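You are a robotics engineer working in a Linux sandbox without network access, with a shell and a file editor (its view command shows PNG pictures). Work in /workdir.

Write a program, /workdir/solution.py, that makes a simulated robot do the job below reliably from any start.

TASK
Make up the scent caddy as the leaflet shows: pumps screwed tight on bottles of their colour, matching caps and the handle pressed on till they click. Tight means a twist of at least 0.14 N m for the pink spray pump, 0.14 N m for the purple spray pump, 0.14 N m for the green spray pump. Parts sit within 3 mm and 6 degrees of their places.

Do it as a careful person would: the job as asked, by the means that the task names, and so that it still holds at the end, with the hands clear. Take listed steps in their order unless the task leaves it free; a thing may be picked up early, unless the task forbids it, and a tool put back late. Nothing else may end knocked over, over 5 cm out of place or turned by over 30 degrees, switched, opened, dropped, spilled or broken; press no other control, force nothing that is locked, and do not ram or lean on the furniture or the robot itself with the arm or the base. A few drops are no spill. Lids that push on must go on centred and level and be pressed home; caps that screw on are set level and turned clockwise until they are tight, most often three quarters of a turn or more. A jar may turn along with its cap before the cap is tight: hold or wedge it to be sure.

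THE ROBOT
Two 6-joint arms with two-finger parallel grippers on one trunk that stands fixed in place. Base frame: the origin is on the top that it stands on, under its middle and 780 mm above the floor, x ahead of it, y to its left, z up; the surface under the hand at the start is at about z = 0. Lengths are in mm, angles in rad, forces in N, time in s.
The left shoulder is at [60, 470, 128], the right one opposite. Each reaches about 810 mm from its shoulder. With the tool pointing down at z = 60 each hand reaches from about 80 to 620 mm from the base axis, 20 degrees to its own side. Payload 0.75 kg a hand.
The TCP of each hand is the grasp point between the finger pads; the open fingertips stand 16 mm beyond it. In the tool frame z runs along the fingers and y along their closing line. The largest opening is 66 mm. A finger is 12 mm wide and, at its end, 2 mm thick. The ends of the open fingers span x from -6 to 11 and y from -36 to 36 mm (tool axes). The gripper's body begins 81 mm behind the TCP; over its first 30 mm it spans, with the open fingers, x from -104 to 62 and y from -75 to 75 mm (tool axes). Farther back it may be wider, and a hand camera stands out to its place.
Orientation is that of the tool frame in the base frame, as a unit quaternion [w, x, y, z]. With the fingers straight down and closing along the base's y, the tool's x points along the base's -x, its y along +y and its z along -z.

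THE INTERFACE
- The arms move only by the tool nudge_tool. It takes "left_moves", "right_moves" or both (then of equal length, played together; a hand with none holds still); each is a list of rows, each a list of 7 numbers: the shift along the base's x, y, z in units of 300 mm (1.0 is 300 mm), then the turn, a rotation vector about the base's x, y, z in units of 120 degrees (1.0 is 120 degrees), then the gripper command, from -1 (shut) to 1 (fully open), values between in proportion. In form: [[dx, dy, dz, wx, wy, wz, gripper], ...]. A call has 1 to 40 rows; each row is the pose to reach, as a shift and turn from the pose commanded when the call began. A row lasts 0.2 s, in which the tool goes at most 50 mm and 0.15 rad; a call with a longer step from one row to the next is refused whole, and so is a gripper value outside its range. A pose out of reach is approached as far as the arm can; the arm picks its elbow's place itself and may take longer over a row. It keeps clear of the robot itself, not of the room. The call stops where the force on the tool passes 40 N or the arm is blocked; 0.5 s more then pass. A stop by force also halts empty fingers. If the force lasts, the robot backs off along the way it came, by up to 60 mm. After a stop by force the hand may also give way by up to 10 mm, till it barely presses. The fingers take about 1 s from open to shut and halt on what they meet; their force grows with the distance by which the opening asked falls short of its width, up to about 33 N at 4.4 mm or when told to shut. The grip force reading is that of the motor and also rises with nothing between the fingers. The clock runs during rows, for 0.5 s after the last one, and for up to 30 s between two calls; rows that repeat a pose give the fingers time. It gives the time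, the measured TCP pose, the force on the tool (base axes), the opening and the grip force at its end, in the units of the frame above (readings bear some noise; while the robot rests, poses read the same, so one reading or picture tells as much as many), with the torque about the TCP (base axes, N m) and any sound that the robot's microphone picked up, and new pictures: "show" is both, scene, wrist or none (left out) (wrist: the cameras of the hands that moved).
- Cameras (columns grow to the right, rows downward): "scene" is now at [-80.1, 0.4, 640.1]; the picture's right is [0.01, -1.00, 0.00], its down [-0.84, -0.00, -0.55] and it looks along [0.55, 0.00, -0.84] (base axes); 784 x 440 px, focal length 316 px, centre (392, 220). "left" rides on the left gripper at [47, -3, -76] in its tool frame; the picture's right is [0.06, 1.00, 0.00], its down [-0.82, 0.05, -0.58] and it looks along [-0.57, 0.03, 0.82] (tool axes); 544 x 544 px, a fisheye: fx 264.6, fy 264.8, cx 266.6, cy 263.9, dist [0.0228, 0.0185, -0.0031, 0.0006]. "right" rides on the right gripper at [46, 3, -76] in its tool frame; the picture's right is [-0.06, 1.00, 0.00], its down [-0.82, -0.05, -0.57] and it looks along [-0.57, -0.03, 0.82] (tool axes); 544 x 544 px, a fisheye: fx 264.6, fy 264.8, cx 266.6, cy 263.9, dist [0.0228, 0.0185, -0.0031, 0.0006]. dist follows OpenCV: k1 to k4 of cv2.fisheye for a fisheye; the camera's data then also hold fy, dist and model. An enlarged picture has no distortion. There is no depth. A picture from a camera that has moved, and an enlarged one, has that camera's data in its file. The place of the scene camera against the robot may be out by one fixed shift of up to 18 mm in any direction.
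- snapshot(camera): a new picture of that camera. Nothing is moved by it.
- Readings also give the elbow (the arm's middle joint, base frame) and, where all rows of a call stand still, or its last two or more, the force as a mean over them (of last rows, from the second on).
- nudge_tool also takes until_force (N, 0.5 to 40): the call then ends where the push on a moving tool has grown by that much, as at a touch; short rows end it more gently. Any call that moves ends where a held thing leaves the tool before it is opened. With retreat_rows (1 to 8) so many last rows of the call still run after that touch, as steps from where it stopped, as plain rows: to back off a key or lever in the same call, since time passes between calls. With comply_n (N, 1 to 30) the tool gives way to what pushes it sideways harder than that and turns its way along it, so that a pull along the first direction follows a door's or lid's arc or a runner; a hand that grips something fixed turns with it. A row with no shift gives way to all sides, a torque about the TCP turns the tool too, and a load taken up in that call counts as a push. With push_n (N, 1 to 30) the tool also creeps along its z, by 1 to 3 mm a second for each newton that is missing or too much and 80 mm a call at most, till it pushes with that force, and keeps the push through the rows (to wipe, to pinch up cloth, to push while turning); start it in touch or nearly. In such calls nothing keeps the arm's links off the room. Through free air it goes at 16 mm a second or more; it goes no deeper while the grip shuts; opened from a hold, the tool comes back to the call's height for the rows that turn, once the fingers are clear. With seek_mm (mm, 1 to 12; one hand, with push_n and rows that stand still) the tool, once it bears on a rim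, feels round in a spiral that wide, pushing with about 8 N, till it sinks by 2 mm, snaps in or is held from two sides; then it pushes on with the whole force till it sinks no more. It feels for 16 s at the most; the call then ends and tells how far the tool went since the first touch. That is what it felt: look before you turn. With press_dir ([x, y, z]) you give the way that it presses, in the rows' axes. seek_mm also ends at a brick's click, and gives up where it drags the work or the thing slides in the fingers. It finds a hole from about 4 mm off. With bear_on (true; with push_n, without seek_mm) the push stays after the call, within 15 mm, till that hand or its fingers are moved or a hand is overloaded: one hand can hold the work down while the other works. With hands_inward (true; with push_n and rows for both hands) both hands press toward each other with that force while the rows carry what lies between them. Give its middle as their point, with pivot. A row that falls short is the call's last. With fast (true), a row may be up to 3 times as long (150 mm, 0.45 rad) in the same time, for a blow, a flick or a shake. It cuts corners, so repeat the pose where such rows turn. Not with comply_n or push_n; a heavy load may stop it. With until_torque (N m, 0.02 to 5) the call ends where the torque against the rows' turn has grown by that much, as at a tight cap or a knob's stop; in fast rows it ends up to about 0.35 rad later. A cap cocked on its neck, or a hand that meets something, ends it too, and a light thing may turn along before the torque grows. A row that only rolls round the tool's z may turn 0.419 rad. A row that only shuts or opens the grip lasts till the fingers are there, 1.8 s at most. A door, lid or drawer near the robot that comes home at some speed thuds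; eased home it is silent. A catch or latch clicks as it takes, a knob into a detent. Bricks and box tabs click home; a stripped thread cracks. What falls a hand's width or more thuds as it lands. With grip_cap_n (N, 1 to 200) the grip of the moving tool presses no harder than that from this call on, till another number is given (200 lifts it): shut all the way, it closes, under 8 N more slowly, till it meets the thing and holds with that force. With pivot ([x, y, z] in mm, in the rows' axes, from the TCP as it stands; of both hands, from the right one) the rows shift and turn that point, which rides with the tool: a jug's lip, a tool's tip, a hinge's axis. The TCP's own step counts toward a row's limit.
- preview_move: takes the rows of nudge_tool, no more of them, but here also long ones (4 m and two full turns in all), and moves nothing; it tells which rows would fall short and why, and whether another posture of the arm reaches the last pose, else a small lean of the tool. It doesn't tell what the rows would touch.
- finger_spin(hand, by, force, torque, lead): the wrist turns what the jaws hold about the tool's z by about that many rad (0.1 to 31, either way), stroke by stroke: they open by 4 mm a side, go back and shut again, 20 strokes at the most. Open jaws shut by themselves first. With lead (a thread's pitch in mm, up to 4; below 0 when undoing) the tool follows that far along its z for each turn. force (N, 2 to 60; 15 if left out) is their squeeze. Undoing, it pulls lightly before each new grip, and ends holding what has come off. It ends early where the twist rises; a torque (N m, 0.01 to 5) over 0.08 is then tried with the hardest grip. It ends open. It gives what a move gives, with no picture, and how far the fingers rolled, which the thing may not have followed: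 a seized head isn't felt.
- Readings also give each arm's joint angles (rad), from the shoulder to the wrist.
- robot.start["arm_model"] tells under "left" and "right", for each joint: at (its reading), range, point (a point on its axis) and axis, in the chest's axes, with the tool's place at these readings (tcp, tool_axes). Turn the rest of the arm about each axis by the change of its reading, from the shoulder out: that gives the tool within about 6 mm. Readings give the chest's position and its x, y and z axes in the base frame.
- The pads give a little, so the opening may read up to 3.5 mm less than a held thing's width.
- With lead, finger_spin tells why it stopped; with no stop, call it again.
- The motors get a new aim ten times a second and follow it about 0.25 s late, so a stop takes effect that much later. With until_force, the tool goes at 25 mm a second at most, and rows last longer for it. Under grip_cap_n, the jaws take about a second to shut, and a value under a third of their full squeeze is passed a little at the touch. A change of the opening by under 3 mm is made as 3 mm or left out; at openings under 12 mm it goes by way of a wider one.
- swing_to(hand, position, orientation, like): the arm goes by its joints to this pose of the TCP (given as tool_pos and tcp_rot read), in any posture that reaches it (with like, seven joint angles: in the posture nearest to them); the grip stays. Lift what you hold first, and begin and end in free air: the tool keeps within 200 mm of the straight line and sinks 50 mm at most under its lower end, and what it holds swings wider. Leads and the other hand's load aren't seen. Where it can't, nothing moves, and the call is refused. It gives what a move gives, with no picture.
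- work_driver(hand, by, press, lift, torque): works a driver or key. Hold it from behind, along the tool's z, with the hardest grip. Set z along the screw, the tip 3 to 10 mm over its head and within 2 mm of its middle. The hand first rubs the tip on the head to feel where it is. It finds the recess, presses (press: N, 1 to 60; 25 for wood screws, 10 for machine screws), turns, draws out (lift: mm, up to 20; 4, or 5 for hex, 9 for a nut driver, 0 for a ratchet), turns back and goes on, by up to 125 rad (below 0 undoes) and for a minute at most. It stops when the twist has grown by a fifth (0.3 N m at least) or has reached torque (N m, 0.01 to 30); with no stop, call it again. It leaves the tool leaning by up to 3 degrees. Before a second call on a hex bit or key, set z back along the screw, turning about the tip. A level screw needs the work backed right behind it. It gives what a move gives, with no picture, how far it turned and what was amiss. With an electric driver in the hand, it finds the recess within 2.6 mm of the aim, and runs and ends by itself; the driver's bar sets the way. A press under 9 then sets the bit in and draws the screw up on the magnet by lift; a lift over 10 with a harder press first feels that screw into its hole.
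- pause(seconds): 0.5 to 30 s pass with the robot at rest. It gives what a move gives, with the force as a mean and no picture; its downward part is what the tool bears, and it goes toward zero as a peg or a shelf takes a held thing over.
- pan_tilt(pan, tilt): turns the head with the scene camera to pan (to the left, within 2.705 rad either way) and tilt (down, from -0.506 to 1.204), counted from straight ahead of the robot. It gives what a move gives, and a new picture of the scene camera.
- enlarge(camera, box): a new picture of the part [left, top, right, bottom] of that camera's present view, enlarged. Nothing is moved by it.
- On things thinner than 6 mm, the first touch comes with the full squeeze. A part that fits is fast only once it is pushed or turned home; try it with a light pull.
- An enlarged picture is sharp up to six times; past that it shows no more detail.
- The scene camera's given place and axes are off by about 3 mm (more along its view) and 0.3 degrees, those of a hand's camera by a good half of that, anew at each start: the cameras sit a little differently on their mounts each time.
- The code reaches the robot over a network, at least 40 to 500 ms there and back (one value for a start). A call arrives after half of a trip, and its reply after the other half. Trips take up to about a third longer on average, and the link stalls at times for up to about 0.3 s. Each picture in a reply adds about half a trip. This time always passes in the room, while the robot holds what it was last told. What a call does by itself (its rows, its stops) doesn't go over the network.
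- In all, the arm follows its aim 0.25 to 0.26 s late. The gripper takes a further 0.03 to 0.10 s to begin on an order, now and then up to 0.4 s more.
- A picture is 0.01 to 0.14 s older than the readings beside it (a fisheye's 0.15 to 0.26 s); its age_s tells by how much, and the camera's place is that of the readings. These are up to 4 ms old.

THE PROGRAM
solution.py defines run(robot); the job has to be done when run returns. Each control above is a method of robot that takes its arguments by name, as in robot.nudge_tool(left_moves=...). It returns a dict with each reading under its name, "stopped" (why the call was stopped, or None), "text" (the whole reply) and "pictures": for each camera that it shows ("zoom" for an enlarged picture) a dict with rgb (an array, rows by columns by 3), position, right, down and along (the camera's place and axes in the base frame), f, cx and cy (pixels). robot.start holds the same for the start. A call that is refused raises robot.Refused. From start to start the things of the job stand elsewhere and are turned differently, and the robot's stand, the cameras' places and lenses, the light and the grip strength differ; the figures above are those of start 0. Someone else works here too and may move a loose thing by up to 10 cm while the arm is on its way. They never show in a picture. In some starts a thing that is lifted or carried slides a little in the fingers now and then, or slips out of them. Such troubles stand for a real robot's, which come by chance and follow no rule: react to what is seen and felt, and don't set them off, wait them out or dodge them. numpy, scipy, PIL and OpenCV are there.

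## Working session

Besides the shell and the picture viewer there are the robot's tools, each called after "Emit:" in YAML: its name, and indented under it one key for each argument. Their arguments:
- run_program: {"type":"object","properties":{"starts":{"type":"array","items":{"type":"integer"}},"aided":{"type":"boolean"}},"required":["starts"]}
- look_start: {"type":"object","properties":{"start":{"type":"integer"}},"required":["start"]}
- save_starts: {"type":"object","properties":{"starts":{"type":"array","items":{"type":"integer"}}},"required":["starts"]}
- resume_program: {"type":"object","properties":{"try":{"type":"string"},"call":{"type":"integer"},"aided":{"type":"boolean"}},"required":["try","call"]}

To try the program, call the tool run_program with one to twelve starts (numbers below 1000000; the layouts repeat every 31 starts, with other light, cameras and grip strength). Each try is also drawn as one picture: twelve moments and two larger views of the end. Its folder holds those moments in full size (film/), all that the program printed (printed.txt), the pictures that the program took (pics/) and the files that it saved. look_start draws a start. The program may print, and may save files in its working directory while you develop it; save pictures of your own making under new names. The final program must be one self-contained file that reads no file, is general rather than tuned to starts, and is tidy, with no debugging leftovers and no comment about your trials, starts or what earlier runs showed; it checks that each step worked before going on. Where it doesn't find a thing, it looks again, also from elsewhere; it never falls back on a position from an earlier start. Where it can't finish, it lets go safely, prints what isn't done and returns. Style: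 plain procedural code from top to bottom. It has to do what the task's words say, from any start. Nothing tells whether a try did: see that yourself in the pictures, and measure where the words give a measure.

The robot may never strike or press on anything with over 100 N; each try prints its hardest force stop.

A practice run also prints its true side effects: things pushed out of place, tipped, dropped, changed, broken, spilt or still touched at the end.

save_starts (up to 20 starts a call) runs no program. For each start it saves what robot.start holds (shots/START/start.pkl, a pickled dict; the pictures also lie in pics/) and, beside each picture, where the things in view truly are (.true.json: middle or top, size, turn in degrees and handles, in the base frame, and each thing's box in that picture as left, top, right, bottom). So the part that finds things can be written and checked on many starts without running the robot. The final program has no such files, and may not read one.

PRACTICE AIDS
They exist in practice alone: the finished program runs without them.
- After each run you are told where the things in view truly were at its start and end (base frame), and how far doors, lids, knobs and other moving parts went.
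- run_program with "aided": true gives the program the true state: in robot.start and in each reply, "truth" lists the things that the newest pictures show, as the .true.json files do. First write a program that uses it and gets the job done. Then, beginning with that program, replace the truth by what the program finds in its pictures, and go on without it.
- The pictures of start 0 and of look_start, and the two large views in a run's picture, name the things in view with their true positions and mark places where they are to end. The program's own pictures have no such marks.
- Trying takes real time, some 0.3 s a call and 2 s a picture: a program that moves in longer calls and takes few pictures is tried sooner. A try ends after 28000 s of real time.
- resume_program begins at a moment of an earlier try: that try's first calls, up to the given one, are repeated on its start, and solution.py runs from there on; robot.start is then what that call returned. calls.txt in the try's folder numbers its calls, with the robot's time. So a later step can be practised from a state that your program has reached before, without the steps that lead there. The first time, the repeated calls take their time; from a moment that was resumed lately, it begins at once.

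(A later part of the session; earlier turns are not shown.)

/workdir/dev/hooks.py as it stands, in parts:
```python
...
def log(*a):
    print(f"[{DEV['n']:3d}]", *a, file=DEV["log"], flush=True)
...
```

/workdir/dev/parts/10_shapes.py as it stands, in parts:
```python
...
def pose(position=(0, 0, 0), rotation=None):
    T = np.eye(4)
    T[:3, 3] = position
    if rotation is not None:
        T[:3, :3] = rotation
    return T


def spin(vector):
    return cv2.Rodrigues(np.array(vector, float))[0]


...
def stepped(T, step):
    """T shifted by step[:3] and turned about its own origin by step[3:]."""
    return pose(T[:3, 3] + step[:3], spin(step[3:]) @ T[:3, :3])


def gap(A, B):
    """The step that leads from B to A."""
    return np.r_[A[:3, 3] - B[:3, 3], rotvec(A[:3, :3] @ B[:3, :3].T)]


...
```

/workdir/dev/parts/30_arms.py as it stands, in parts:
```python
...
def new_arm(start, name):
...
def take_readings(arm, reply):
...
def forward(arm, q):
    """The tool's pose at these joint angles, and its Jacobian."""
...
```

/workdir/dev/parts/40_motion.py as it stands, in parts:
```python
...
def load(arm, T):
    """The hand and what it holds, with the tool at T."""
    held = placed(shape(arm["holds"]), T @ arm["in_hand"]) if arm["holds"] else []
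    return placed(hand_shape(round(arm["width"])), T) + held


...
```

```bash
cd /workdir && sed -n '/PLAN pink pump/,/PLAN purple pump/p' runs/012_start0/log.txt | sed "s/'name': '[a-z ]*', //; s/right=0.00\/0//; s/left=0.00\/0//; s/head:\[[^]]*\]//" | cut -c1-420
```

```text
[109] PLAN pink pump right 2.179032473278413
[110] t=145 nudge_tool left [-104.2  358.4  190.5    1.    -0.9   89.2]  -> [233.1 396.4 338.7] F [ 3.  -1.8  4.6] w 55.0 
[111] t=147 nudge_tool right [0. 0. 0. 0. 0. 0.]  -> [ 226.7 -402.3  326.5] F [3.1 0.9 4. ] w 49.0 
[112] t=151 nudge_tool right [ 157.2   69.1 -161.7   20.7  -26.1   73.4]  -> [ 381.8 -333.1  165.9] F [0.6 0.7 2.6] w 49.0 
[113]   fit  right:[-2.  -3.  -0.3 -0.2 -0.2 -0. ] pink pump:[ 0.1 -0.5 -0.   0.  -0.  -0.2] board=0.87/273 pink pump=0.79/87 
[113]    err [  3.2   4.2 -57.5  -0.4  -1.4  -0.5]
[114] t=154 nudge_tool right [  1.9   5.  -24.6  -0.3  -0.3  -0.2]  -> [ 385.2 -333.1  141.7] F [ 0.6 -0.6  2.9] w 49.0 
[115]   fit  right:[-0.3  0.1  0.1 -0.1 -0.  -0.1] pink pump:[-0.1  0.4 -0.1  0.   0.   0.8] board=0.98/203 pink pump=0.74/105 
[115]    err [ -1.    2.3 -34.1   0.2  -0.8   1.2]
[116] t=156 nudge_tool right [ -1.7   2.3 -22.3   0.1   0.1   1.4]  -> [ 384.  -331.3  118.3] F [ 0.4 -0.7  2.8] w 49.0 
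[117]   fit  right:[ 0.2 -0.2 -0.2  0.   0.   0. ] pink pump:[ 0.1  0.1  0.  -0.  -0.   0.1] board=0.92/219 pink pump=0.58/122 
[117]    err [ -0.1   0.5 -10.6  -0.2  -1.3   0.1]
[118] t=158 nudge_tool right [ -0.8   1.1 -17.5  -0.1  -0.2   0.3]  -> [ 383.8 -330.7  100.7] F [ 0.6 -1.7  2.4] w 49.0 
[119]   fit  right:[-0.  -0.1 -0.  -0.   0.  -0. ] pink pump:[-0.  -0.1  0.1  0.   0.  -0. ] board=0.91/209 pink pump=0.44/131 
[119]    err [ 0.3 -0.2  7.  -0.1 -0.7 -0.2]
[120] t=160 nudge_tool right [0. 0. 0. 0. 0. 0.] {'grip_cap_n': 200} -> [ 384.4 -330.8  101.9] F [-0.3 -3.   6.1] w 41.8 
[121] t=162 nudge_tool right [ 1.   0.1 87.8  0.  -0.3 -0.1]  -> [ 380.8 -330.3  115.3] F [-0.3  0.2  0.8] w 25.6 {'stopped': 'stopped in row 4 (right hand): the held thing left the tool; the commanded pose is now the measured one', 'stopped in row 4 (right hand)': 'the held thing left the tool; the commanded pose is now the measured one'}
[121]       text: stopped in row 4 (right hand): the held thing left the tool; the commanded pose is now the measured one
[122]   fit  right:[ 1.2  0.   0.3  0.  -0.   0.1] slip:[-2.3  1.1 -4.1  0.4 -1.1 -0.6] board=0.99/186  pink pump=0.21/101
[123] t=168 nudge_tool right [-46.6 372.1  94.5  -1.   -0.7 -16.2]  -> [336.7  39.8 205.7] F [0.1 1.4 1.7] w 25.6 
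[125]   fit  right:[-0.1 -0.2  1.2  0.1  0.1  0.1] slip:[ 0.5 -0.9 -0.4  2.   0.2 -2.1]  board=0.92/649  pink pump=0.44/190
[125]    err [ -3.2   0.9 -99.8   3.4   2.3  -0.8]
[125]    TRUTH {'centre': [338.0, 40.0, 168.0], 'yaw': -105.0, 'tilt': 4, 'foot_top_z': [115.0, 221.0]}
[126] t=171 nudge_tool right [ 0.4 -1.6 -2.   3.3  2.1 -0.8]  -> [336.   40.5 190.6] F [5.3 9.9 1.3] w 25.6 
[128]   fit  right:[-0.1  0.1 -0.1 -0.   0.  -0. ] slip:[-0.2 -0.1  0.3 -0.1  0.2  0.2]  board=0.90/649  pink pump=0.46/208
[128]    err [ -2.2  -0.6 -83.3   1.5  -0.8   0.1]
[128]    TRUTH {'centre': [335.0, 42.0, 152.0], 'yaw': -106.0, 'tilt': 1, 'foot_top_z': [99.0, 204.0]}
[129] t=174 nudge_tool right [-5.2  0.6  4.6  1.5 -0.9  0.6]  -> [334.   38.9 195.2] F [5.2 9.7 1.5] w 25.6 
[131]   fit  right:[-0.  -0.1 -0.1  0.1 -0.   0.1] slip:[ 0.   0.1 -0.1  0.2 -0.3 -0.2]  board=0.91/645  pink pump=0.44/208
[131]    err [ -0.4   0.7 -88.4  -0.2   0.3  -0.3]
[131]    TRUTH {'centre': [334.0, 42.0, 157.0], 'yaw': -106.0, 'tilt': 0, 'foot_top_z': [105.0, 209.0]}
[132] t=176 nudge_tool right [  0.3   1.5 -19.   -1.3   0.9  -0.4]  -> [334.   38.5 190.3] F [ 0.1 -0.7  2.4] w 25.6 
[134]   fit  right:[-0.1  0.1 -0.1 -0.  -0.  -0. ] slip:[-0.1 -0.   0.1 -0.   0.2  0. ]  board=0.89/649  pink pump=0.39/207
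[134]    err [ -0.2   0.8 -83.4  -0.    0.3  -0.2]
[134]    TRUTH {'centre': [334.0, 42.0, 152.0], 'yaw': -106.0, 'tilt': 0, 'foot_top_z': [100.0, 204.0]}
[135] t=179 nudge_tool right [ -1.2   1.2 -14.9   0.1   0.6  -0.2]  -> [333.8  39.5 176.8] F [0.2 1.  2.5] w 25.6 
[137]   fit  right:[ 0.1 -0.1 -0.1  0.   0.   0. ] slip:[-0.1 -0.   0.2 -0.1  0.2  0.1]  board=0.89/652  pink pump=0.36/182
[137]    err [ -0.6  -0.4 -69.6   0.   -0.3   0.5]
[137]    TRUTH {'centre': [334.0, 43.0, 138.0], 'yaw': -106.0, 'tilt': 0, 'foot_top_z': [86.0, 190.0]}
[138] t=182 nudge_tool right [ -0.7  -0.3 -25.1   0.   -0.3   0.5]  -> [332.4  38.7 151.2] F [0.9 1.2 3.9] w 25.6 
[140]   fit  right:[ 0.1  0.3 -0.2  0.  -0.   0.1] slip:[-0.1  0.   0.2 -0.2  0.   0.2]  board=0.92/646  pink pump=0.15/125
[140]    err [  0.8   0.2 -44.   -0.2  -0.5   0.5]
[140]    TRUTH {'centre': [332.0, 42.0, 113.0], 'yaw': -106.0, 'tilt': 0, 'foot_top_z': [61.0, 165.0]}
[141] t=185 nudge_tool right [  0.8  -0.5 -20.6  -0.4  -0.7   0.6]  -> [332.5  38.8 131.1] F [ 0.2 -1.8  2.3] w 25.6 
[143]   fit  right:[ 0.2  0.1 -0.2  0.  -0.  -0. ] slip:[ 0.1 -0.  -0.3 -0.  -1.2  0. ]  board=0.90/633  pink pump=0.29/84
[143]    err [  0.6   0.3 -24.3  -1.3   0.7  -0.2]
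[143]    TRUTH {'centre': [333.0, 42.0, 93.0], 'yaw': -106.0, 'tilt': 1, 'foot_top_z': [41.0, 145.0]}
[144] t=188 nudge_tool right [ 1.2  0.6 -6.8 -1.2  0.7 -0.3]  -> [333.3  39.2 126.9] F [-2.5 -6.7  3.5] w 25.6 
[146]   fit  right:[-0.3  0.1 -0.1  0.  -0.   0. ] slip:[-0.1 -0.   0.8 -0.1  2.3  0.1]  board=0.89/635  pink pump=0.32/75
[146]    err [  0.1  -0.1 -19.4   1.6  -1.   -0.2]
[146]    TRUTH {'centre': [333.0, 42.0, 89.0], 'yaw': -106.0, 'tilt': 0, 'foot_top_z': [37.0, 141.0]}
[147] t=191 nudge_tool right [-1.3 -1.   0.5  2.7 -1.5  0.1]  -> [334.1  40.4 126.6] F [3.2 3.2 7.7] w 25.6 
[149]   fit  right:[-0.1 -0.1 -0.   0.  -0.   0.1] slip:[-0.5 -0.1 -0.8 -0.1  0.7  0.1]  board=0.91/618  pink pump=0.29/77
[149]    err [ -1.   -1.5 -20.1  -0.4   0.3  -0.1]
[149]    TRUTH {'centre': [334.0, 43.0, 89.0], 'yaw': -105.0, 'tilt': 0, 'foot_top_z': [37.0, 141.0]}
[150] t=194 nudge_tool right [ -1.2  -0.9 -21.8  -0.7   0.4   0. ]  -> [335.9  42.  126.8] F [-1.2 -5.  15.7] w 25.6 
[152]   fit  right:[-0.3 -0.   0.2 -0.  -0.  -0.1] slip:[-0.3 -0.  -1.2 -0.2 -1.   0.2]  board=0.91/610  pink pump=0.28/83
[152]    err [ -2.8  -3.1 -21.7  -3.    1.4   0.2]
[152]    TRUTH {'centre': [336.0, 45.0, 89.0], 'yaw': -104.0, 'tilt': 2, 'foot_top_z': [37.0, 142.0]}
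[153] t=197 nudge_tool right [ -1.6  -1.8 -22.9  -2.9   1.1   0.2]  -> [336.8  43.3 126.5] F [ -6.4 -13.4  25.4] w 25.4 
[155]   fit  right:[-0.3  0.   0.2 -0.  -0.  -0.1] slip:[-0.4 -0.2 -0.1 -0.1  1.5  0.2]  board=0.90/606  pink pump=0.30/83
[155]    err [ -4.   -4.3 -21.8  -1.6   0.8   0.1]
[155]    TRUTH {'centre': [337.0, 46.0, 90.0], 'yaw': -104.0, 'tilt': 3, 'foot_top_z': [37.0, 143.0]}
[156] t=200 nudge_tool right [0. 0. 0. 0. 0. 0.]  -> [329.6  46.3 112.6] F [-2.9 -3.  20. ] w 48.3 
[157] t=202 nudge_tool right [ 0.7  0.5 77.   1.6 -0.9 -0.2]  -> [324.5  38.  137.8] F [ 0.6  1.1 -4.1] w 48.5 
[159]   fit  right:[ 0.7  0.  -0.  -0.   0.1  0. ] pink pump:[4.7 1.3 0.  0.  0.  0.5]  board=0.94/551 pink pump=0.09/94 
[159]    TRUTH {'centre': [333.0, 42.0, 89.0], 'yaw': -105.0, 'tilt': 0, 'foot_top_z': [37.0, 141.0]}
[159] SCREW (np.float64(1.2487395040556561), 'left')
[160] t=209 nudge_tool right [ -95.3 -442.3  180.7  -18.9   26.2  -59.9]  -> [ 232.2 -398.5  340.2] F [3.4 1.2 3.8] w 48.5 
[161] t=211 nudge_tool left [0. 0. 0. 0. 0. 0.]  -> [232.3 396.4 338.9] F [-1.   0.2 -0.3] w 42.1 
[162] t=215 nudge_tool left [ 107.4 -350.4 -153.5   -1.2    2.4  -60.1]  -> [342.2  45.3 175.3] F [ 5.9 -6.9  3.8] w 42.1 
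[164]   fit  left:[ 0.9  0.5 -0.  -0.1  0.1  0.2] pink pump:[-1.6 -4.7  0.   0.  -0.   0.3]  board=0.93/721 pink pump=0.08/121 
[164]    err [ -0.8  -2.5 -38.7  -0.6  -1.    0.2]
[165] t=218 nudge_tool left [-1.8 -4.  -8.8 -0.8 -1.2  0.4]  -> [341.3  43.  159.5] F [  8.  -12.1   2.8] w 42.1 
[167]   fit  left:[-0.1  0.1  0.  -0.  -0.1  0. ] pink pump:[-6.7 -1.  -0.  -0.  -0.  -0. ]  board=0.93/719 pink pump=0.27/109 
[167]    err [ -5.9  -0.6 -23.   -0.3  -0.1   0. ]
[168] t=221 nudge_tool left [ -7.8  -1.4 -10.9  -0.4   0.2   0.1]  -> [334.1  40.7 149.2] F [  6.9 -11.6   2.6] w 42.1 
[170]   fit  left:[ 0.  -0.3  0.2  0.1  0.   0. ] pink pump:[-0.4  0.2 -0.  -0.  -0.   0.3]  board=0.93/691 pink pump=0.22/99 
[170]    err [  0.6   2.  -13.1  -0.3  -0.1   0.2]
[171] t=224 nudge_tool left [  2.1   3.1 -13.   -0.3  -0.1   0.6]  -> [332.2  43.2 137.5] F [  5.9 -10.9   1.3] w 42.1 
[173]   fit  left:[-0.3 -0.2 -0.2  0.   0.   0. ] pink pump:[-0.2 -0.  -0.  -0.   0.  -0.1]  board=0.94/703 pink pump=0.23/101 
[173]    err [ 2.3 -0.7 -0.9  0.4 -0.2 -0.1]
[173]    TRUTH {'centre': [333.0, 42.0, 89.0], 'yaw': -105.0, 'tilt': 0, 'foot_top_z': [37.0, 141.0]}
[174] t=263 finger_spin left  {'hand': 'left', 'by': 20, 'force': 15, 'torque': 0.2, 'lead': 3} -> [336.   43.7 143.1] F [0.6 1.5 1.4] w 12.2 {'stopped': 'the grip shut on nothing', 'fingers rolled': 2.688, 'strokes': 3}
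[174]       text: fingers rolled: 2.688 | strokes: 3 | stopped: the grip shut on nothing
[176]   fit  left:[-0.6 -0.9 -0.3  0.1 -0.1 -0. ] pink pump:[ 0.9  0.4 -0.  -0.   0.  -0. ]  board=0.80/714 pink pump=0.41/34 
[176]    TRUTH {'centre': [335.0, 43.0, 88.0], 'yaw': 66.0, 'tilt': 0, 'foot_top_z': [35.0, 140.0]}
[177] t=266 nudge_tool left [0. 0. 0. 0. 0. 0.]  -> [335.3  43.3 142.7] F [-0.4  1.   0.9] w 45.1 
[178] t=268 nudge_tool left [-0.7 -1.4 43.2  0.7  0.4 -0.4]  -> [334.9  44.1 182.8] F [-6.8  9.9 -5.2] w 45.1 
[180]   fit  left:[ 0.3  0.1  0.  -0.1  0.  -0.1] pink pump:[ 0.2 -0.4 -0.   0.   0.  -0. ]  board=0.81/737 pink pump=0.19/151 
[180]    TRUTH {'centre': [335.0, 43.0, 87.0], 'yaw': 66.0, 'tilt': 0, 'foot_top_z': [35.0, 139.0]}
[181] PLAN purple pump right 0.5943863718747295
```

```bash
cd /workdir && cat > dev/lg <<'EOF'
#!/bin/bash
# usage: lg RUN from to [width]
sed -n "/$2/,/$3/p" /workdir/runs/$1/log.txt | sed "s/'name': '[a-z ]*', //; s/right=0.00\/0//; s/left=0.00\/0//; s/head:\[[^]]*\]//; s/nudge_tool //; s/  */ /g; s/'centre': //; s/'foot_top_z': //; s/\.0,/,/g; s/\.0\]/]/g" | cut -c1-${4:-260}
EOF
chmod +x dev/lg; dev/lg 012_start0 'PLAN green pump' 'xxxx' | grep -v 'fit ' ; grep finger_spin runs/012_start0/log.txt | cut -c1-400;  python3 -c "
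import cv2,numpy as np
r='runs/012_start0/'
import glob;print(sorted(glob.glob(r+'fit*jpg'))[-22:])"
```

```text
[252] PLAN green pump right 0.4890563190774421
[253] t=391 right [0. 0. 0. 0. 0. 0.] -> [333.9 -24.4 121.1] F [2.5 4.5 0.9] w 49.0 
[254] t=400 right [ 50.6 -181.7 78. 10.8 25.5 -166.9] -> [ 383.6 -206.3 206.3] F [1.8 1. 2.3] w 49.0 
[255] t=401 right [ -0.2 -0.1 -27.8 -0. 0. 0. ] -> [ 384.1 -206.3 180.3] F [0.8 0.7 3.3] w 49.0 
[256] err [ -0.2 1.7 -72.2 1.6 -1.4 0.7]
[257] t=404 right [ -0.2 1.8 -37. 1.2 -0.8 0.8] -> [ 385.2 -202.5 143.7] F [0.5 0.7 2.4] w 49.0 
[258] err [ -0.3 -1.9 -35.5 0.2 -0.7 -0.4]
[259] t=406 right [ -0.6 -1.4 -23.2 0. 0.1 -0.2] -> [ 384.7 -203.7 120.1] F [0.5 1. 2. ] w 49.0 
[260] err [ 0.2 -0.7 -12.1 0.3 -0.6 -1. ]
[261] t=408 right [ -0.9 0.8 -17.6 0.1 0.1 -1. ] -> [ 384.7 -204.5 103.3] F [1.2 0.5 3. ] w 49.0 
[262] err [ 0. 0.2 5. 0.3 -0.9 -0.6]
[263] t=411 right [0. 0. 0. 0. 0. 0.] {'grip_cap_n': 200} -> [ 384.9 -204.3 102.4] F [0.1 0.5 3.2] w 24.8 
[264] t=414 right [ 0.2 0.3 90.8 0.1 -0.6 -0. ] -> [ 383.5 -205.2 179.9] F [ 1.2 -0.3 -4.2] w 24.8 
[266] t=417 right [-49.4 125.1 37.2 -0.2 -1. -27.7] -> [334.7 -84.3 224.2] F [-2.1 -4.3 -1.9] w 24.6 
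[268] err [ 0.5 0.2 -113.2 1.9 0.7 0.1]
[268] TRUTH {[333, -84, 193], 'yaw': -117, 'tilt': 2, [140, 246]}
[269] t=420 right [ 0.5 -0.6 -13.8 2. 0.6 0.4] -> [334.5 -78.2 208.9] F [2.2 5.9 3. ] w 24.6 
[271] err [ -0.1 -4.9 -98.1 -0. 0.2 -0.3]
[271] TRUTH {[334, -79, 177], 'yaw': -117, 'tilt': 0, [125, 229]}
[272] t=423 right [ 0.2 -4.6 -9.9 0.1 0.2 -0.2] -> [333.8 -80.8 195.9] F [4.9 7.7 1.5] w 24.6 
[274] err [ 0.8 -2. -84.8 0.5 -0.2 -0.2]
[274] TRUTH {[333, -82, 164], 'yaw': -117, 'tilt': 0, [112, 217]}
[275] t=426 right [ 0.7 -2.2 -2.9 0.5 -0.1 -0.3] -> [335. -83. 193.] F [3.9 6. 1. ] w 24.6 
[277] err [ -0.8 -0. -81.8 0. -0.3 0.2]
[277] TRUTH {[334, -83, 161], 'yaw': -117, 'tilt': 0, [109, 214]}
[278] t=429 right [ -2.6 1.4 -13.4 -0.2 -0.3 0.3] -> [335.3 -84. 180. ] F [5.9 6.7 2.1] w 24.6 
[280] err [ -1.1 0.7 -68.1 -0.1 -0.6 0.3]
[280] TRUTH {[334, -84, 148], 'yaw': -117, 'tilt': 0, [96, 200]}
[281] t=432 right [ -1.5 0.7 -33.1 -0.8 -0.1 0.3] -> [334.1 -84. 155.3] F [ 1.2 -0.7 2.4] w 24.6 
[283] err [ 0.3 1.1 -44.4 -0.5 0.5 0.2]
[283] TRUTH {[333, -84, 124], 'yaw': -117, 'tilt': 1, [72, 176]}
[284] t=435 right [ 0. 0.1 -22.9 -0.7 0.8 0.2] -> [333.4 -84.1 133.3] F [ 0.7 -0.9 1.5] w 24.6 
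[286] err [ 1.1 1.5 -21.9 -0.5 0.6 0.1]
[286] TRUTH {[332, -85, 102], 'yaw': -117, 'tilt': 0, [50, 154]}
[287] t=438 right [ 3.5 0. -4.9 -0.5 0.6 -0.3] -> [333.4 -84.9 126.4] F [-1.5 -2.2 0.7] w 24.6 
[289] err [ 0.3 0.9 -14.5 -0.2 0. 0. ]
[289] TRUTH {[332, -86, 95], 'yaw': -117, 'tilt': 1, [43, 148]}
[290] t=441 right [-0.9 1.3 -6.3 -0.1 -0.1 0.1] -> [334.6 -83.5 121.4] F [1. 0.5 1.5] w 24.6 
[292] err [-1. -1. -9. -0.4 0.2 -0. ]
[292] TRUTH {[333, -84, 90], 'yaw': -117, 'tilt': 1, [38, 142]}
[293] t=444 right [-1.9 -0.5 -8.1 -0.4 0.2 0.2] -> [334.7 -82.2 119.7] F [0.5 0.8 9.7] w 24.6 
[295] err [-1.8 -2.6 -7.6 -1.6 1.4 0.1]
[295] TRUTH {[333, -83, 89], 'yaw': -116, 'tilt': 0, [37, 141]}
[296] t=447 right [ 2.5 -1.5 -7.2 -1.2 1.1 -0.2] -> [335.2 -81.5 119.5] F [-2.9 -5.3 13.2] w 24.6 
[298] err [-1.9 -3.3 -7.3 -0.9 0.7 0.1]
[298] TRUTH {[334, -82, 89], 'yaw': -116, 'tilt': 1, [37, 141]}
[299] t=450 right [0. 0. 0. 0. 0. 0.] -> [334.9 -80.7 119.8] F [1.6 1.8 0.6] w 48.6 
[300] t=453 right [-0.2 0.7 73.3 1.4 -1. -0.1] -> [332. -85. 164.3] F [ 0.4 0.2 -4.2] w 48.6 
[302] TRUTH {[333, -82, 89], 'yaw': -116, 'tilt': 0, [37, 141]}
[302] SCREW (np.float64(0.13657023730380155), 'right')
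[303] t=456 right [0. 0. 0. 0. 0. 0.] -> [332.5 -85. 165.2] F [ 1.5 2.3 -2.7] w 41.8 
[304] t=458 right [ 5.4 3.8 -0.2 -16.3 11.4 12.6] -> [338.9 -79.3 178.3] F [ 0.7 -0.1 2.3] w 41.8 
[306] err [ -2.4 -2. -56.4 -1.2 0.3 0.3]
[307] t=461 right [ -3. -0.2 -26.4 -0.9 0.1 0.6] -> [338.4 -81.6 152.9] F [1.6 0.7 3.1] w 41.8 
[309] err [ -2.6 0.3 -31. -0.5 0.4 -0.6]
[310] t=464 right [ -2.2 1.2 -16.7 -0.2 0.2 -0.9] -> [337.1 -80.5 138.7] F [0.9 0.1 1.5] w 41.8 
[312] err [ -1.5 -0.4 -16.3 -0.3 0.1 -0.2]
[313] t=467 right [ -1. 0.2 -16.3 -0. -0. -0.2] -> [334.7 -80.2 122. ] F [-0.7 -1.4 1.9] w 41.8 
[315] err [ 1.3 -0.3 0.7 -0.1 0. 0.1]
[315] TRUTH {[333, -82, 89], 'yaw': -116, 'tilt': 0, [37, 141]}
[316] t=571 finger_spin right {'hand': 'right', 'by': 20, 'force': 15, 'torque': 0.2, 'lead': 3} -> [338.6 -82.4 114.6] F [-1.3 -0.4 1.4] w 65.8 {'fingers rolled': 6.004, 'strokes': 7}
[316] text: fingers rolled: 6.004 | strokes: 7
[318] TRUTH {[332, -83, 86], 'yaw': -125, 'tilt': 0, [34, 138]}
[319] t=574 right [0. 0. 0. 0. 0. 0.] -> [339. -82.9 114.1] F [-2.2 -1. 2.5] w 44.6 
[320] t=576 right [ 0. 0. 0. -0. 0. 0.] -> [339. -82.9 114.1] F [-1.9 -1.4 0.4] w 44.6 
[322] TRUTH {[332, -83, 86], 'yaw': -125, 'tilt': 0, [34, 138]}
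[324] t=583 right [-113.5 -320.9 209.3 -0.5 -0. 119.7] -> [ 227.5 -399.1 325.3] F [2.6 2.4 3.3] w 44.6 
[174] t=263 finger_spin left  {'hand': 'left', 'by': 20, 'force': 15, 'torque': 0.2, 'lead': 3} -> [336.   43.7 143.1] F [0.6 1.5 1.4] w 12.2 {'stopped': 'the grip shut on nothing', 'fingers rolled': 2.688, 'strokes': 3}
[245] t=383 finger_spin right  {'hand': 'right', 'by': 20, 'force': 15, 'torque': 0.2, 'lead': 3} -> [333.3 -24.5 121.3] F [-0.6 -0.6  0.1] w 26.4 {'stopped': 'the arm has no room for the strokes', 'fingers rolled': 2.67, 'strokes': 5}
[316] t=571 finger_spin right  {'hand': 'right', 'by': 20, 'force': 15, 'torque': 0.2, 'lead': 3} -> [338.6 -82.4 114.6] F [-1.3 -0.4  1.4] w 65.8 {'fingers rolled': 6.004, 'strokes': 7}
['runs/012_start0/fit_258.jpg', 'runs/012_start0/fit_260.jpg', 'runs/012_start0/fit_262.jpg', 'runs/012_start0/fit_265.jpg', 'runs/012_start0/fit_268.jpg', 'runs/012_start0/fit_271.jpg', 'runs/012_start0/fit_274.jpg', 'runs/012_start0/fit_277.jpg', 'runs/012_start0/fit_280.jpg', 'runs/012_start0/fit_283.jpg', 'runs/012_start0/fit_286.jpg', 'runs/012_start0/fit_289.jpg', 'runs/012_start0/fit_292.jpg', 'runs/012_start0/fit_295.jpg', 'runs/012_start0/fit_298.jpg', 'runs/012_start0/fit_302.jpg', 'runs/012_start0/fit_306.jpg', 'runs/012_start0/fit_309.jpg', 'runs/012_start0/fit_312.jpg', 'runs/012_start0/fit_315.jpg', 'runs/012_start0/fit_318.jpg', 'runs/012_start0/fit_322.jpg']
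```

```bash
cd /workdir && cat > dev/t6.py <<'EOF'
exec(open('/workdir/dev/common.py').read())
from scipy.optimize import least_squares
def calls(run):
    f=open(f'runs/{run}/calls.pkl','rb'); out=[]
    while True:
        try: out.append(pickle.load(f))
        except EOFError: return out
if __name__=='__main__':
    st=pickle.load(open('shots/0/start.pkl','rb'))
    C=calls('012_start0')
    for side,lo,hi in(('left',0,160),('right',0,120)):
        arm=new_arm(st,side); D=[]; cum=np.zeros(3); R=np.eye(3); T0=arm['read'].copy()
        for i,(c,a,r) in enumerate(C[lo:hi]):
            if c=='nudge_tool' and side+'_moves' in a:
                row=np.array(a[side+'_moves'][-1]); cum=cum+row[:3]*300; R=spin(np.radians(row[3:6]*120))@R
                take_readings(arm,r); J=forward(arm,arm['q'])[1]
                tau=J.T@np.r_[arm['force']/1000,arm['moment']]
                D.append((i+1,cum,R,arm['q'].copy(),arm['read'].copy(),tau,J,abs(row[:6]).max()>0))
        def lags(x):
            T=stepped(T0,x); return np.array([np.linalg.solve(d[6],gap(pose(T[:3,3]+d[1],d[2]@T[:3,:3]),d[4])) for d in D])
        L=lags(np.zeros(6))
        print(side)
        for d,l in zip(D,L): print(d[0],int(d[7]),'lag',(l*1000).round(),'tau',d[5],'q',d[3])
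EOF
python3 dev/t6.py | head -70
```

```text
left
2 1 lag [ 24.  -6.  30. -17. -24.  13.] tau [ 0.11 -0.4  -1.6   0.1  -0.44  0.07] q [ 0.37 -0.53  1.73  0.01  1.93  0.3 ]
8 0 lag [ 26.  -1.  28. -19. -19.  14.] tau [ 0.25 -0.09 -1.48  0.27 -0.61  0.08] q [ 0.37 -0.53  1.73  0.01  1.92  0.3 ]
9 1 lag [ 12.   0.  33.  14. -61. -14.] tau [-0.08 -1.04 -1.52  0.42 -0.15  0.04] q [ 0.23 -0.24  2.26  0.64  1.09 -1.7 ]
11 1 lag [ 26.   3.  28.  14. -65.  -7.] tau [-0.29 -0.22 -0.65  0.13 -0.21 -0.01] q [ 0.24 -0.2   2.33  0.69  1.   -1.78]
13 1 lag [ 24.  13.  25.  22. -69. -18.] tau [-0.3  -0.87 -1.01  0.16 -0.03  0.02] q [ 0.26 -0.16  2.37  0.72  0.93 -1.83]
15 1 lag [ 17.  12.  22.  27. -67. -16.] tau [ 0.1  -0.58 -0.82  0.24  0.05 -0.  ] q [ 0.25 -0.11  2.4   0.76  0.86 -1.89]
17 0 lag [ 18.  11.  18.  22. -63. -13.] tau [-0.05 -0.83 -1.5   0.39 -0.24 -0.03] q [ 0.25 -0.11  2.41  0.77  0.86 -1.9 ]
18 1 lag [ 17.  -6.   3.   8. -59.   5.] tau [ 0.05  1.47  1.69 -0.5  -0.08 -0.01] q [ 0.25 -0.2   2.35  0.69  0.98 -1.77]
20 1 lag [ 11. -17.  -2. -28. -22.  19.] tau [-1.38 -0.57 -2.53 -0.11 -2.02  0.05] q [ 1.02  0.69  1.    0.32  1.02 -0.69]
23 1 lag [  4. -34.  14. -23. -38.  19.] tau [-0.85 -0.08 -3.1   0.07 -2.53 -0.02] q [ 1.02  0.66  1.07  0.36  0.95 -0.74]
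26 1 lag [  7. -25.   3. -28. -33.  22.] tau [-0.53  0.34 -2.6   0.12 -2.18  0.04] q [ 1.01  0.64  1.13  0.38  0.9  -0.76]
29 1 lag [ 14.   4.   3. -28. -34.  18.] tau [-0.81 -1.63 -1.5  -0.   -0.6   0.02] q [ 1.01  0.65  1.16  0.39  0.86 -0.78]
32 1 lag [ 16.   9.   2. -30. -34.  24.] tau [-0.59 -2.12 -1.29  0.05 -0.23  0.04] q [ 1.02  0.68  1.18  0.4   0.82 -0.8 ]
35 1 lag [ 16.  18.  -4. -42. -22.  32.] tau [-0.7  -5.66 -4.5   0.61 -1.39  0.04] q [ 1.02  0.68  1.19  0.39  0.79 -0.78]
38 0 lag [ 15.  12. -11. -38. -20.  32.] tau [-0.13 -1.47 -1.33  0.28 -0.44  0.12] q [ 1.02  0.68  1.2   0.39  0.79 -0.78]
39 1 lag [ 14. -34.  -1. -25. -29.  18.] tau [-0.37  2.39  1.47 -0.26  0.24  0.01] q [ 1.02  0.65  1.09  0.33  0.95 -0.7 ]
42 0 lag [ 14. -34.  -1. -25. -29.  18.] tau [ 0.08  2.91  1.76 -0.17  0.3  -0.02] q [ 1.02  0.65  1.09  0.33  0.95 -0.7 ]
43 1 lag [ 10.   1.  17. -22. -44.  17.] tau [ 0.29 -1.   -1.46  0.28 -0.44 -0.01] q [ 0.8   0.01  1.85  0.31  1.03 -0.98]
45 1 lag [ 13.  11.  11. -27. -46.  26.] tau [ 0.02 -1.02 -1.12  0.17 -0.18  0.04] q [ 0.8   0.05  1.94  0.31  0.92 -1.01]
47 1 lag [ 18.   9.  15. -24. -51.  27.] tau [ 0.29 -0.82 -0.56  0.16  0.07 -0.  ] q [ 0.8   0.09  1.97  0.33  0.85 -1.03]
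49 1 lag [ 21.  13.  11. -23. -50.  26.] tau [ 0.14 -1.36 -1.53  0.21 -0.33 -0.03] q [ 0.8   0.12  2.    0.34  0.79 -1.05]
51 0 lag [ 18.  12.   8. -22. -43.  24.] tau [-0.24 -0.69 -1.27  0.04 -0.48 -0.06] q [ 0.8   0.12  2.    0.34  0.78 -1.05]
52 1 lag [ 17. -17.   2. -19. -48.  19.] tau [-0.37  2.09  1.89 -0.37  0.23 -0.03] q [ 0.8   0.06  1.94  0.29  0.92 -0.99]
54 1 lag [ 16.  -9.  31. -26. -47.  15.] tau [-0.19 -1.21 -1.21  0.03 -0.46  0.05] q [ 0.99  0.55  1.09  0.2   1.21 -0.7 ]
57 1 lag [ 16. -15.  22. -28. -40.  17.] tau [-0.2  -1.31 -2.11  0.08 -1.14  0.02] q [ 1.    0.55  1.19  0.2   1.11 -0.7 ]
60 1 lag [  4.   1.  14. -23. -36.  13.] tau [ 0.26 -1.21 -0.74  0.16 -0.13  0.07] q [ 0.99  0.55  1.21  0.21  1.09 -0.71]
63 1 lag [  5.   3.  13. -28. -38.  17.] tau [ 0.49 -1.64 -1.48  0.28 -0.47  0.01] q [ 0.99  0.57  1.24  0.22  1.04 -0.72]
66 1 lag [ 13.  13.  17. -36. -34.  23.] tau [-0.71 -5.8  -4.21  0.09 -0.96 -0.08] q [ 1.    0.58  1.27  0.21  0.99 -0.72]
69 1 lag [  8.  18.  20. -33. -38.  12.] tau [-0.29 -7.8  -5.63  0.59 -1.19  0.1 ] q [ 0.99  0.57  1.29  0.23  0.98 -0.73]
72 0 lag [  7.   8.   2. -33. -30.  24.] tau [-0.21 -1.7  -1.37  0.15 -0.35  0.08] q [ 0.99  0.58  1.3   0.23  0.97 -0.74]
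73 1 lag [ 10. -26. -10. -29. -27.  19.] tau [-0.25  2.    1.25 -0.22  0.12 -0.06] q [ 0.99  0.54  1.2   0.2   1.13 -0.69]
76 0 lag [ 10. -26. -10. -29. -27.  19.] tau [-0.09  2.54  1.82 -0.23  0.38 -0.07] q [ 0.99  0.54  1.2   0.2   1.13 -0.69]
77 1 lag [  8.   6.  17. -26. -42.  14.] tau [ 0.45 -0.31 -0.78  0.29 -0.41  0.09] q [ 0.79 -0.01  1.84  0.01  1.29 -0.86]
79 1 lag [ 16.   8.  23. -29. -44.  30.] tau [ 0.19 -0.83 -1.33  0.13 -0.35  0.  ] q [ 0.79  0.03  1.92  0.    1.18 -0.86]
81 1 lag [ 20.  11.  18. -32. -45.  35.] tau [ 0.01 -0.99 -1.21 -0.07 -0.23 -0.08] q [ 0.79  0.06  1.97 -0.    1.11 -0.85]
83 1 lag [ 20.  13.  15. -27. -42.  22.] tau [-0.   -1.15 -1.07  0.05 -0.07  0.05] q [ 0.79  0.09  2.   -0.    1.05 -0.85]
85 0 lag [ 20.  12.  14. -29. -42.  32.] tau [ 0.21 -2.88 -3.32  0.12 -0.45  0.  ] q [ 0.79  0.09  2.    0.    1.05 -0.85]
86 1 lag [ 21.  -8.  -1. -28. -41.  29.] tau [-0.03  1.38  1.37  0.03  0.1  -0.04] q [ 0.79  0.02  1.94  0.    1.18 -0.85]
88 1 lag [ 15. -23.  22. -24. -33.  17.] tau [-0.06 -0.41 -2.68 -0.02 -2.25 -0.04] q [ 0.99  0.58  1.    0.01  1.55 -0.64]
91 1 lag [ 13. -24.   9. -22. -23.  11.] tau [-0.01 -0.28 -3.3  -0.03 -2.76  0.01] q [ 0.99  0.57  1.1   0.02  1.48 -0.64]
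94 1 lag [ 14.  -2.  13. -23. -28.   8.] tau [-0.06 -0.9  -1.39 -0.07 -0.71  0.02] q [ 0.99  0.57  1.13  0.02  1.44 -0.64]
97 1 lag [ 15.   7.   5. -26. -20.  14.] tau [-0.59 -2.26 -1.98 -0.18 -0.55  0.04] q [ 0.99  0.58  1.17  0.02  1.4  -0.65]
100 1 lag [ 14.  10.   8. -25. -27.  22.] tau [-0.2  -3.79 -2.39  0.11 -0.09 -0.04] q [ 1.    0.59  1.21  0.    1.34 -0.64]
103 1 lag [  6.  12.  17. -21. -38.  20.] tau [-0.21 -4.98 -3.34 -0.16 -0.07 -0.07] q [ 1.    0.59  1.22  0.    1.33 -0.62]
106 0 lag [  7.   8.   3. -24. -24.  19.] tau [-0.01 -1.36 -1.23 -0.12 -0.32 -0.07] q [ 1.    0.59  1.23  0.01  1.32 -0.62]
107 1 lag [ 10. -28.  -1. -25. -29.  13.] tau [ 0.18  1.79  1.24  0.05  0.11 -0.03] q [ 1.    0.56  1.09  0.01  1.5  -0.62]
110 1 lag [ 18.  -8.  31. -17. -14.  26.] tau [ 0.19 -0.19 -1.62  0.08 -0.76 -0.1 ] q [ 0.45 -0.5   1.67 -0.05  1.96  0.36]
right
4 1 lag [  5.  -8.  28. -14. -15.   3.] tau [ 0.23 -0.09 -1.32  0.29 -0.74  0.05] q [ 0.39 -0.53  1.73 -0.01  1.93  0.4 ]
111 0 lag [  6.  -4.  23.  -8. -12.   4.] tau [-0.05 -0.01 -1.34  0.03 -0.58  0.  ] q [ 0.39 -0.54  1.74 -0.02  1.93  0.4 ]
112 1 lag [  8.   3.  11.  -6. -42.   2.] tau [ 0.16 -0.71 -0.88  0.29 -0.02  0.04] q [ 0.1  -0.14  2.06  0.6   1.1  -1.44]
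114 1 lag [ 13.   5.  15.   0. -41.  -2.] tau [-0.26 -0.87 -0.95  0.13 -0.08  0.02] q [ 0.12 -0.11  2.11  0.61  1.02 -1.47]
116 1 lag [ 17.  -1.  17.   0. -46.  -4.] tau [-0.23 -0.8  -0.78  0.09  0.02  0.02] q [ 0.12 -0.07  2.15  0.65  0.97 -1.55]
118 1 lag [ 19.   2.  14.  -1. -43.   3.] tau [-0.57 -0.7  -0.7  -0.04 -0.07  0.01] q [ 0.12 -0.04  2.18  0.68  0.92 -1.61]
120 0 lag [ 20.   5.  14.  -2. -41.   3.] tau [-0.59 -1.89 -1.4   0.03  0.26 -0.19] q [ 0.12 -0.04  2.18  0.68  0.92 -1.6 ]
```

```bash
cd /workdir
cat > solution.py <<'EOF'
import numpy as np
from scipy.spatial.transform import Rotation
np.set_printoptions(suppress=True,precision=2,linewidth=200)
def run(robot):
    r=robot.start; f=open('log.txt','w')
    print([k for k in r],file=f)
    def zax(r): return Rotation.from_quat(np.roll(r['right_tcp_rot'],-1)).as_matrix()[:,2]
    def roll(r,a,g,n,dz=0,**k):
        z=zax(r); r=robot.nudge_tool(right_moves=[[*(z*dz*t/300),*(np.degrees(z*a*t)/120),g] for t in np.r_[np.linspace(0,1,n+1)[1:],1,1]],**k)
        t=[t for t in r.get('truth',[]) if t['name']=='green spray pump']
        print(f"t={r['time']:.0f} a={a:.2f} q6={r['right_joint angles'][6]:.3f} M={np.dot(r['right_moment'],zax(r)):.3f}",np.array(r['right_tool_pos']),np.array(r['right_force']),r['right_width'],r['right_gripper_force'],r['stopped'],[k for k in r if 'sound' in k or 'heard' in k], t and (t[0]['centre'],t[0]['yaw']),file=f,flush=True)
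        return r
    for stroke in range(3):
        r=roll(r,-2.7-r['right_joint angles'][6],0.3,25)
        r=roll(r,0,-1,8)
        while r['right_joint angles'][6]<2.6:
            r=roll(r,0.2,-1,3,0.1,show='scene' if int(r['time'])%3==0 else 'none')
            if abs(np.dot(r['right_moment'],zax(r)))>0.16 : break
        else:
            r=roll(r,0,0.3,8); continue
        break
    for i in range(40):
        r=roll(r,0.02,-1,2,0,show='scene' if i%4==0 else 'none')
        if abs(np.dot(r['right_moment'],zax(r)))>1.2: break
    print(r['text'],file=f)
    r=roll(r,0,0.3,8,show='scene')
EOF
```

```text
(no output)
```

Emit:
resume_program:
  try: "012_start0"
  call: 313
  aided: true

```text
start 0: the program ran to its end; ended at 611 s after 76 calls; force stops 0; side effects: none; picture: runs/013_start0/film.png
truly, at the start (base frame, mm): pink scent bottle middle [305.0, 225.0, 57.0], turned -90.0 degrees; purple scent bottle middle [305.0, 150.0, 57.0], turned -90.0 degrees; green scent bottle middle [305.0, 300.0, 57.0], turned -90.0 degrees; pink spray pump middle [385.0, -327.0, 71.0], turned -90.0 degrees; purple spray pump middle [385.0, -265.0, 71.0], turned -90.0 degrees; green spray pump middle [385.0, -203.0, 71.0], turned -90.0 degrees; pink dust cap middle [352.0, -383.0, 22.0], turned 173.0 degrees; purple dust cap middle [290.0, -265.0, 22.0], turned -90.0 degrees; green dust cap middle [290.0, -203.0, 22.0], turned -90.0 degrees; grey carrying handle middle [420.0, 225.0, 84.0], turned -90.0 degrees; white bottle holder middle [335.0, -20.0, 31.0], turned -90.0 degrees; scent sprayer board middle [345.0, -20.0, 43.0], turned -90.0 degrees; leaflet middle [630.0, 150.0, 133.0], turned -90.0 degrees; bunch of keys middle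 [207.0, -444.0, 4.0], turned -90.0 degrees; spray head middle [624.0, -415.0, 111.0], turned 152.0 degrees; heat dial middle [674.0, -214.0, 101.0], turned to 0.0 degrees (shut 0.0, open 270.0)
truly, at the end (base frame, mm): pink scent bottle middle [334.0, 41.0, 61.0], turned -90.0 degrees; purple scent bottle middle [333.0, -21.0, 61.0], turned -90.0 degrees; green scent bottle middle [333.0, -84.0, 61.0], turned -90.0 degrees; pink spray pump middle [334.0, 41.0, 87.0], turned 66.0 degrees; purple spray pump middle [333.0, -21.0, 88.0], turned 109.0 degrees; green spray pump middle [333.0, -84.0, 86.0], turned -155.0 degrees; pink dust cap middle [348.0, -383.0, 22.0], turned 172.0 degrees; purple dust cap middle [287.0, -265.0, 22.0], turned -90.0 degrees; green dust cap middle [287.0, -203.0, 22.0], turned -90.0 degrees; grey carrying handle middle [419.0, 224.0, 84.0], turned -90.0 degrees; white bottle holder middle [333.0, -21.0, 31.0], turned -90.0 degrees; scent sprayer board middle [343.0, -20.0, 43.0], turned -90.0 degrees; heat dial middle [674.0, -214.0, 101.0], turned to 0.0 degrees (shut 0.0, open 270.0); leaflet middle [630.0, 150.0, 133.0], turned -90.0 degrees; red iron middle [692.0, -171.0, 129.0], turned 150.0 degrees; bunch of keys middle [207.0, -444.0, 4.0], turned -90.0 degrees
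truly, parts that move: heat dial turns from 0 (shut) to 270 (open) degrees: 0 at the start, 0 to 0 on the way, 0 at the end; left brass key turns from -60 (shut) to 60 (open) degrees: -60 at the start, -60 to -60 on the way, -60 at the end; right brass key turns from -60 (shut) to 60 (open) degrees: -60 at the start, -60 to -60 on the way, -60 at the end
```

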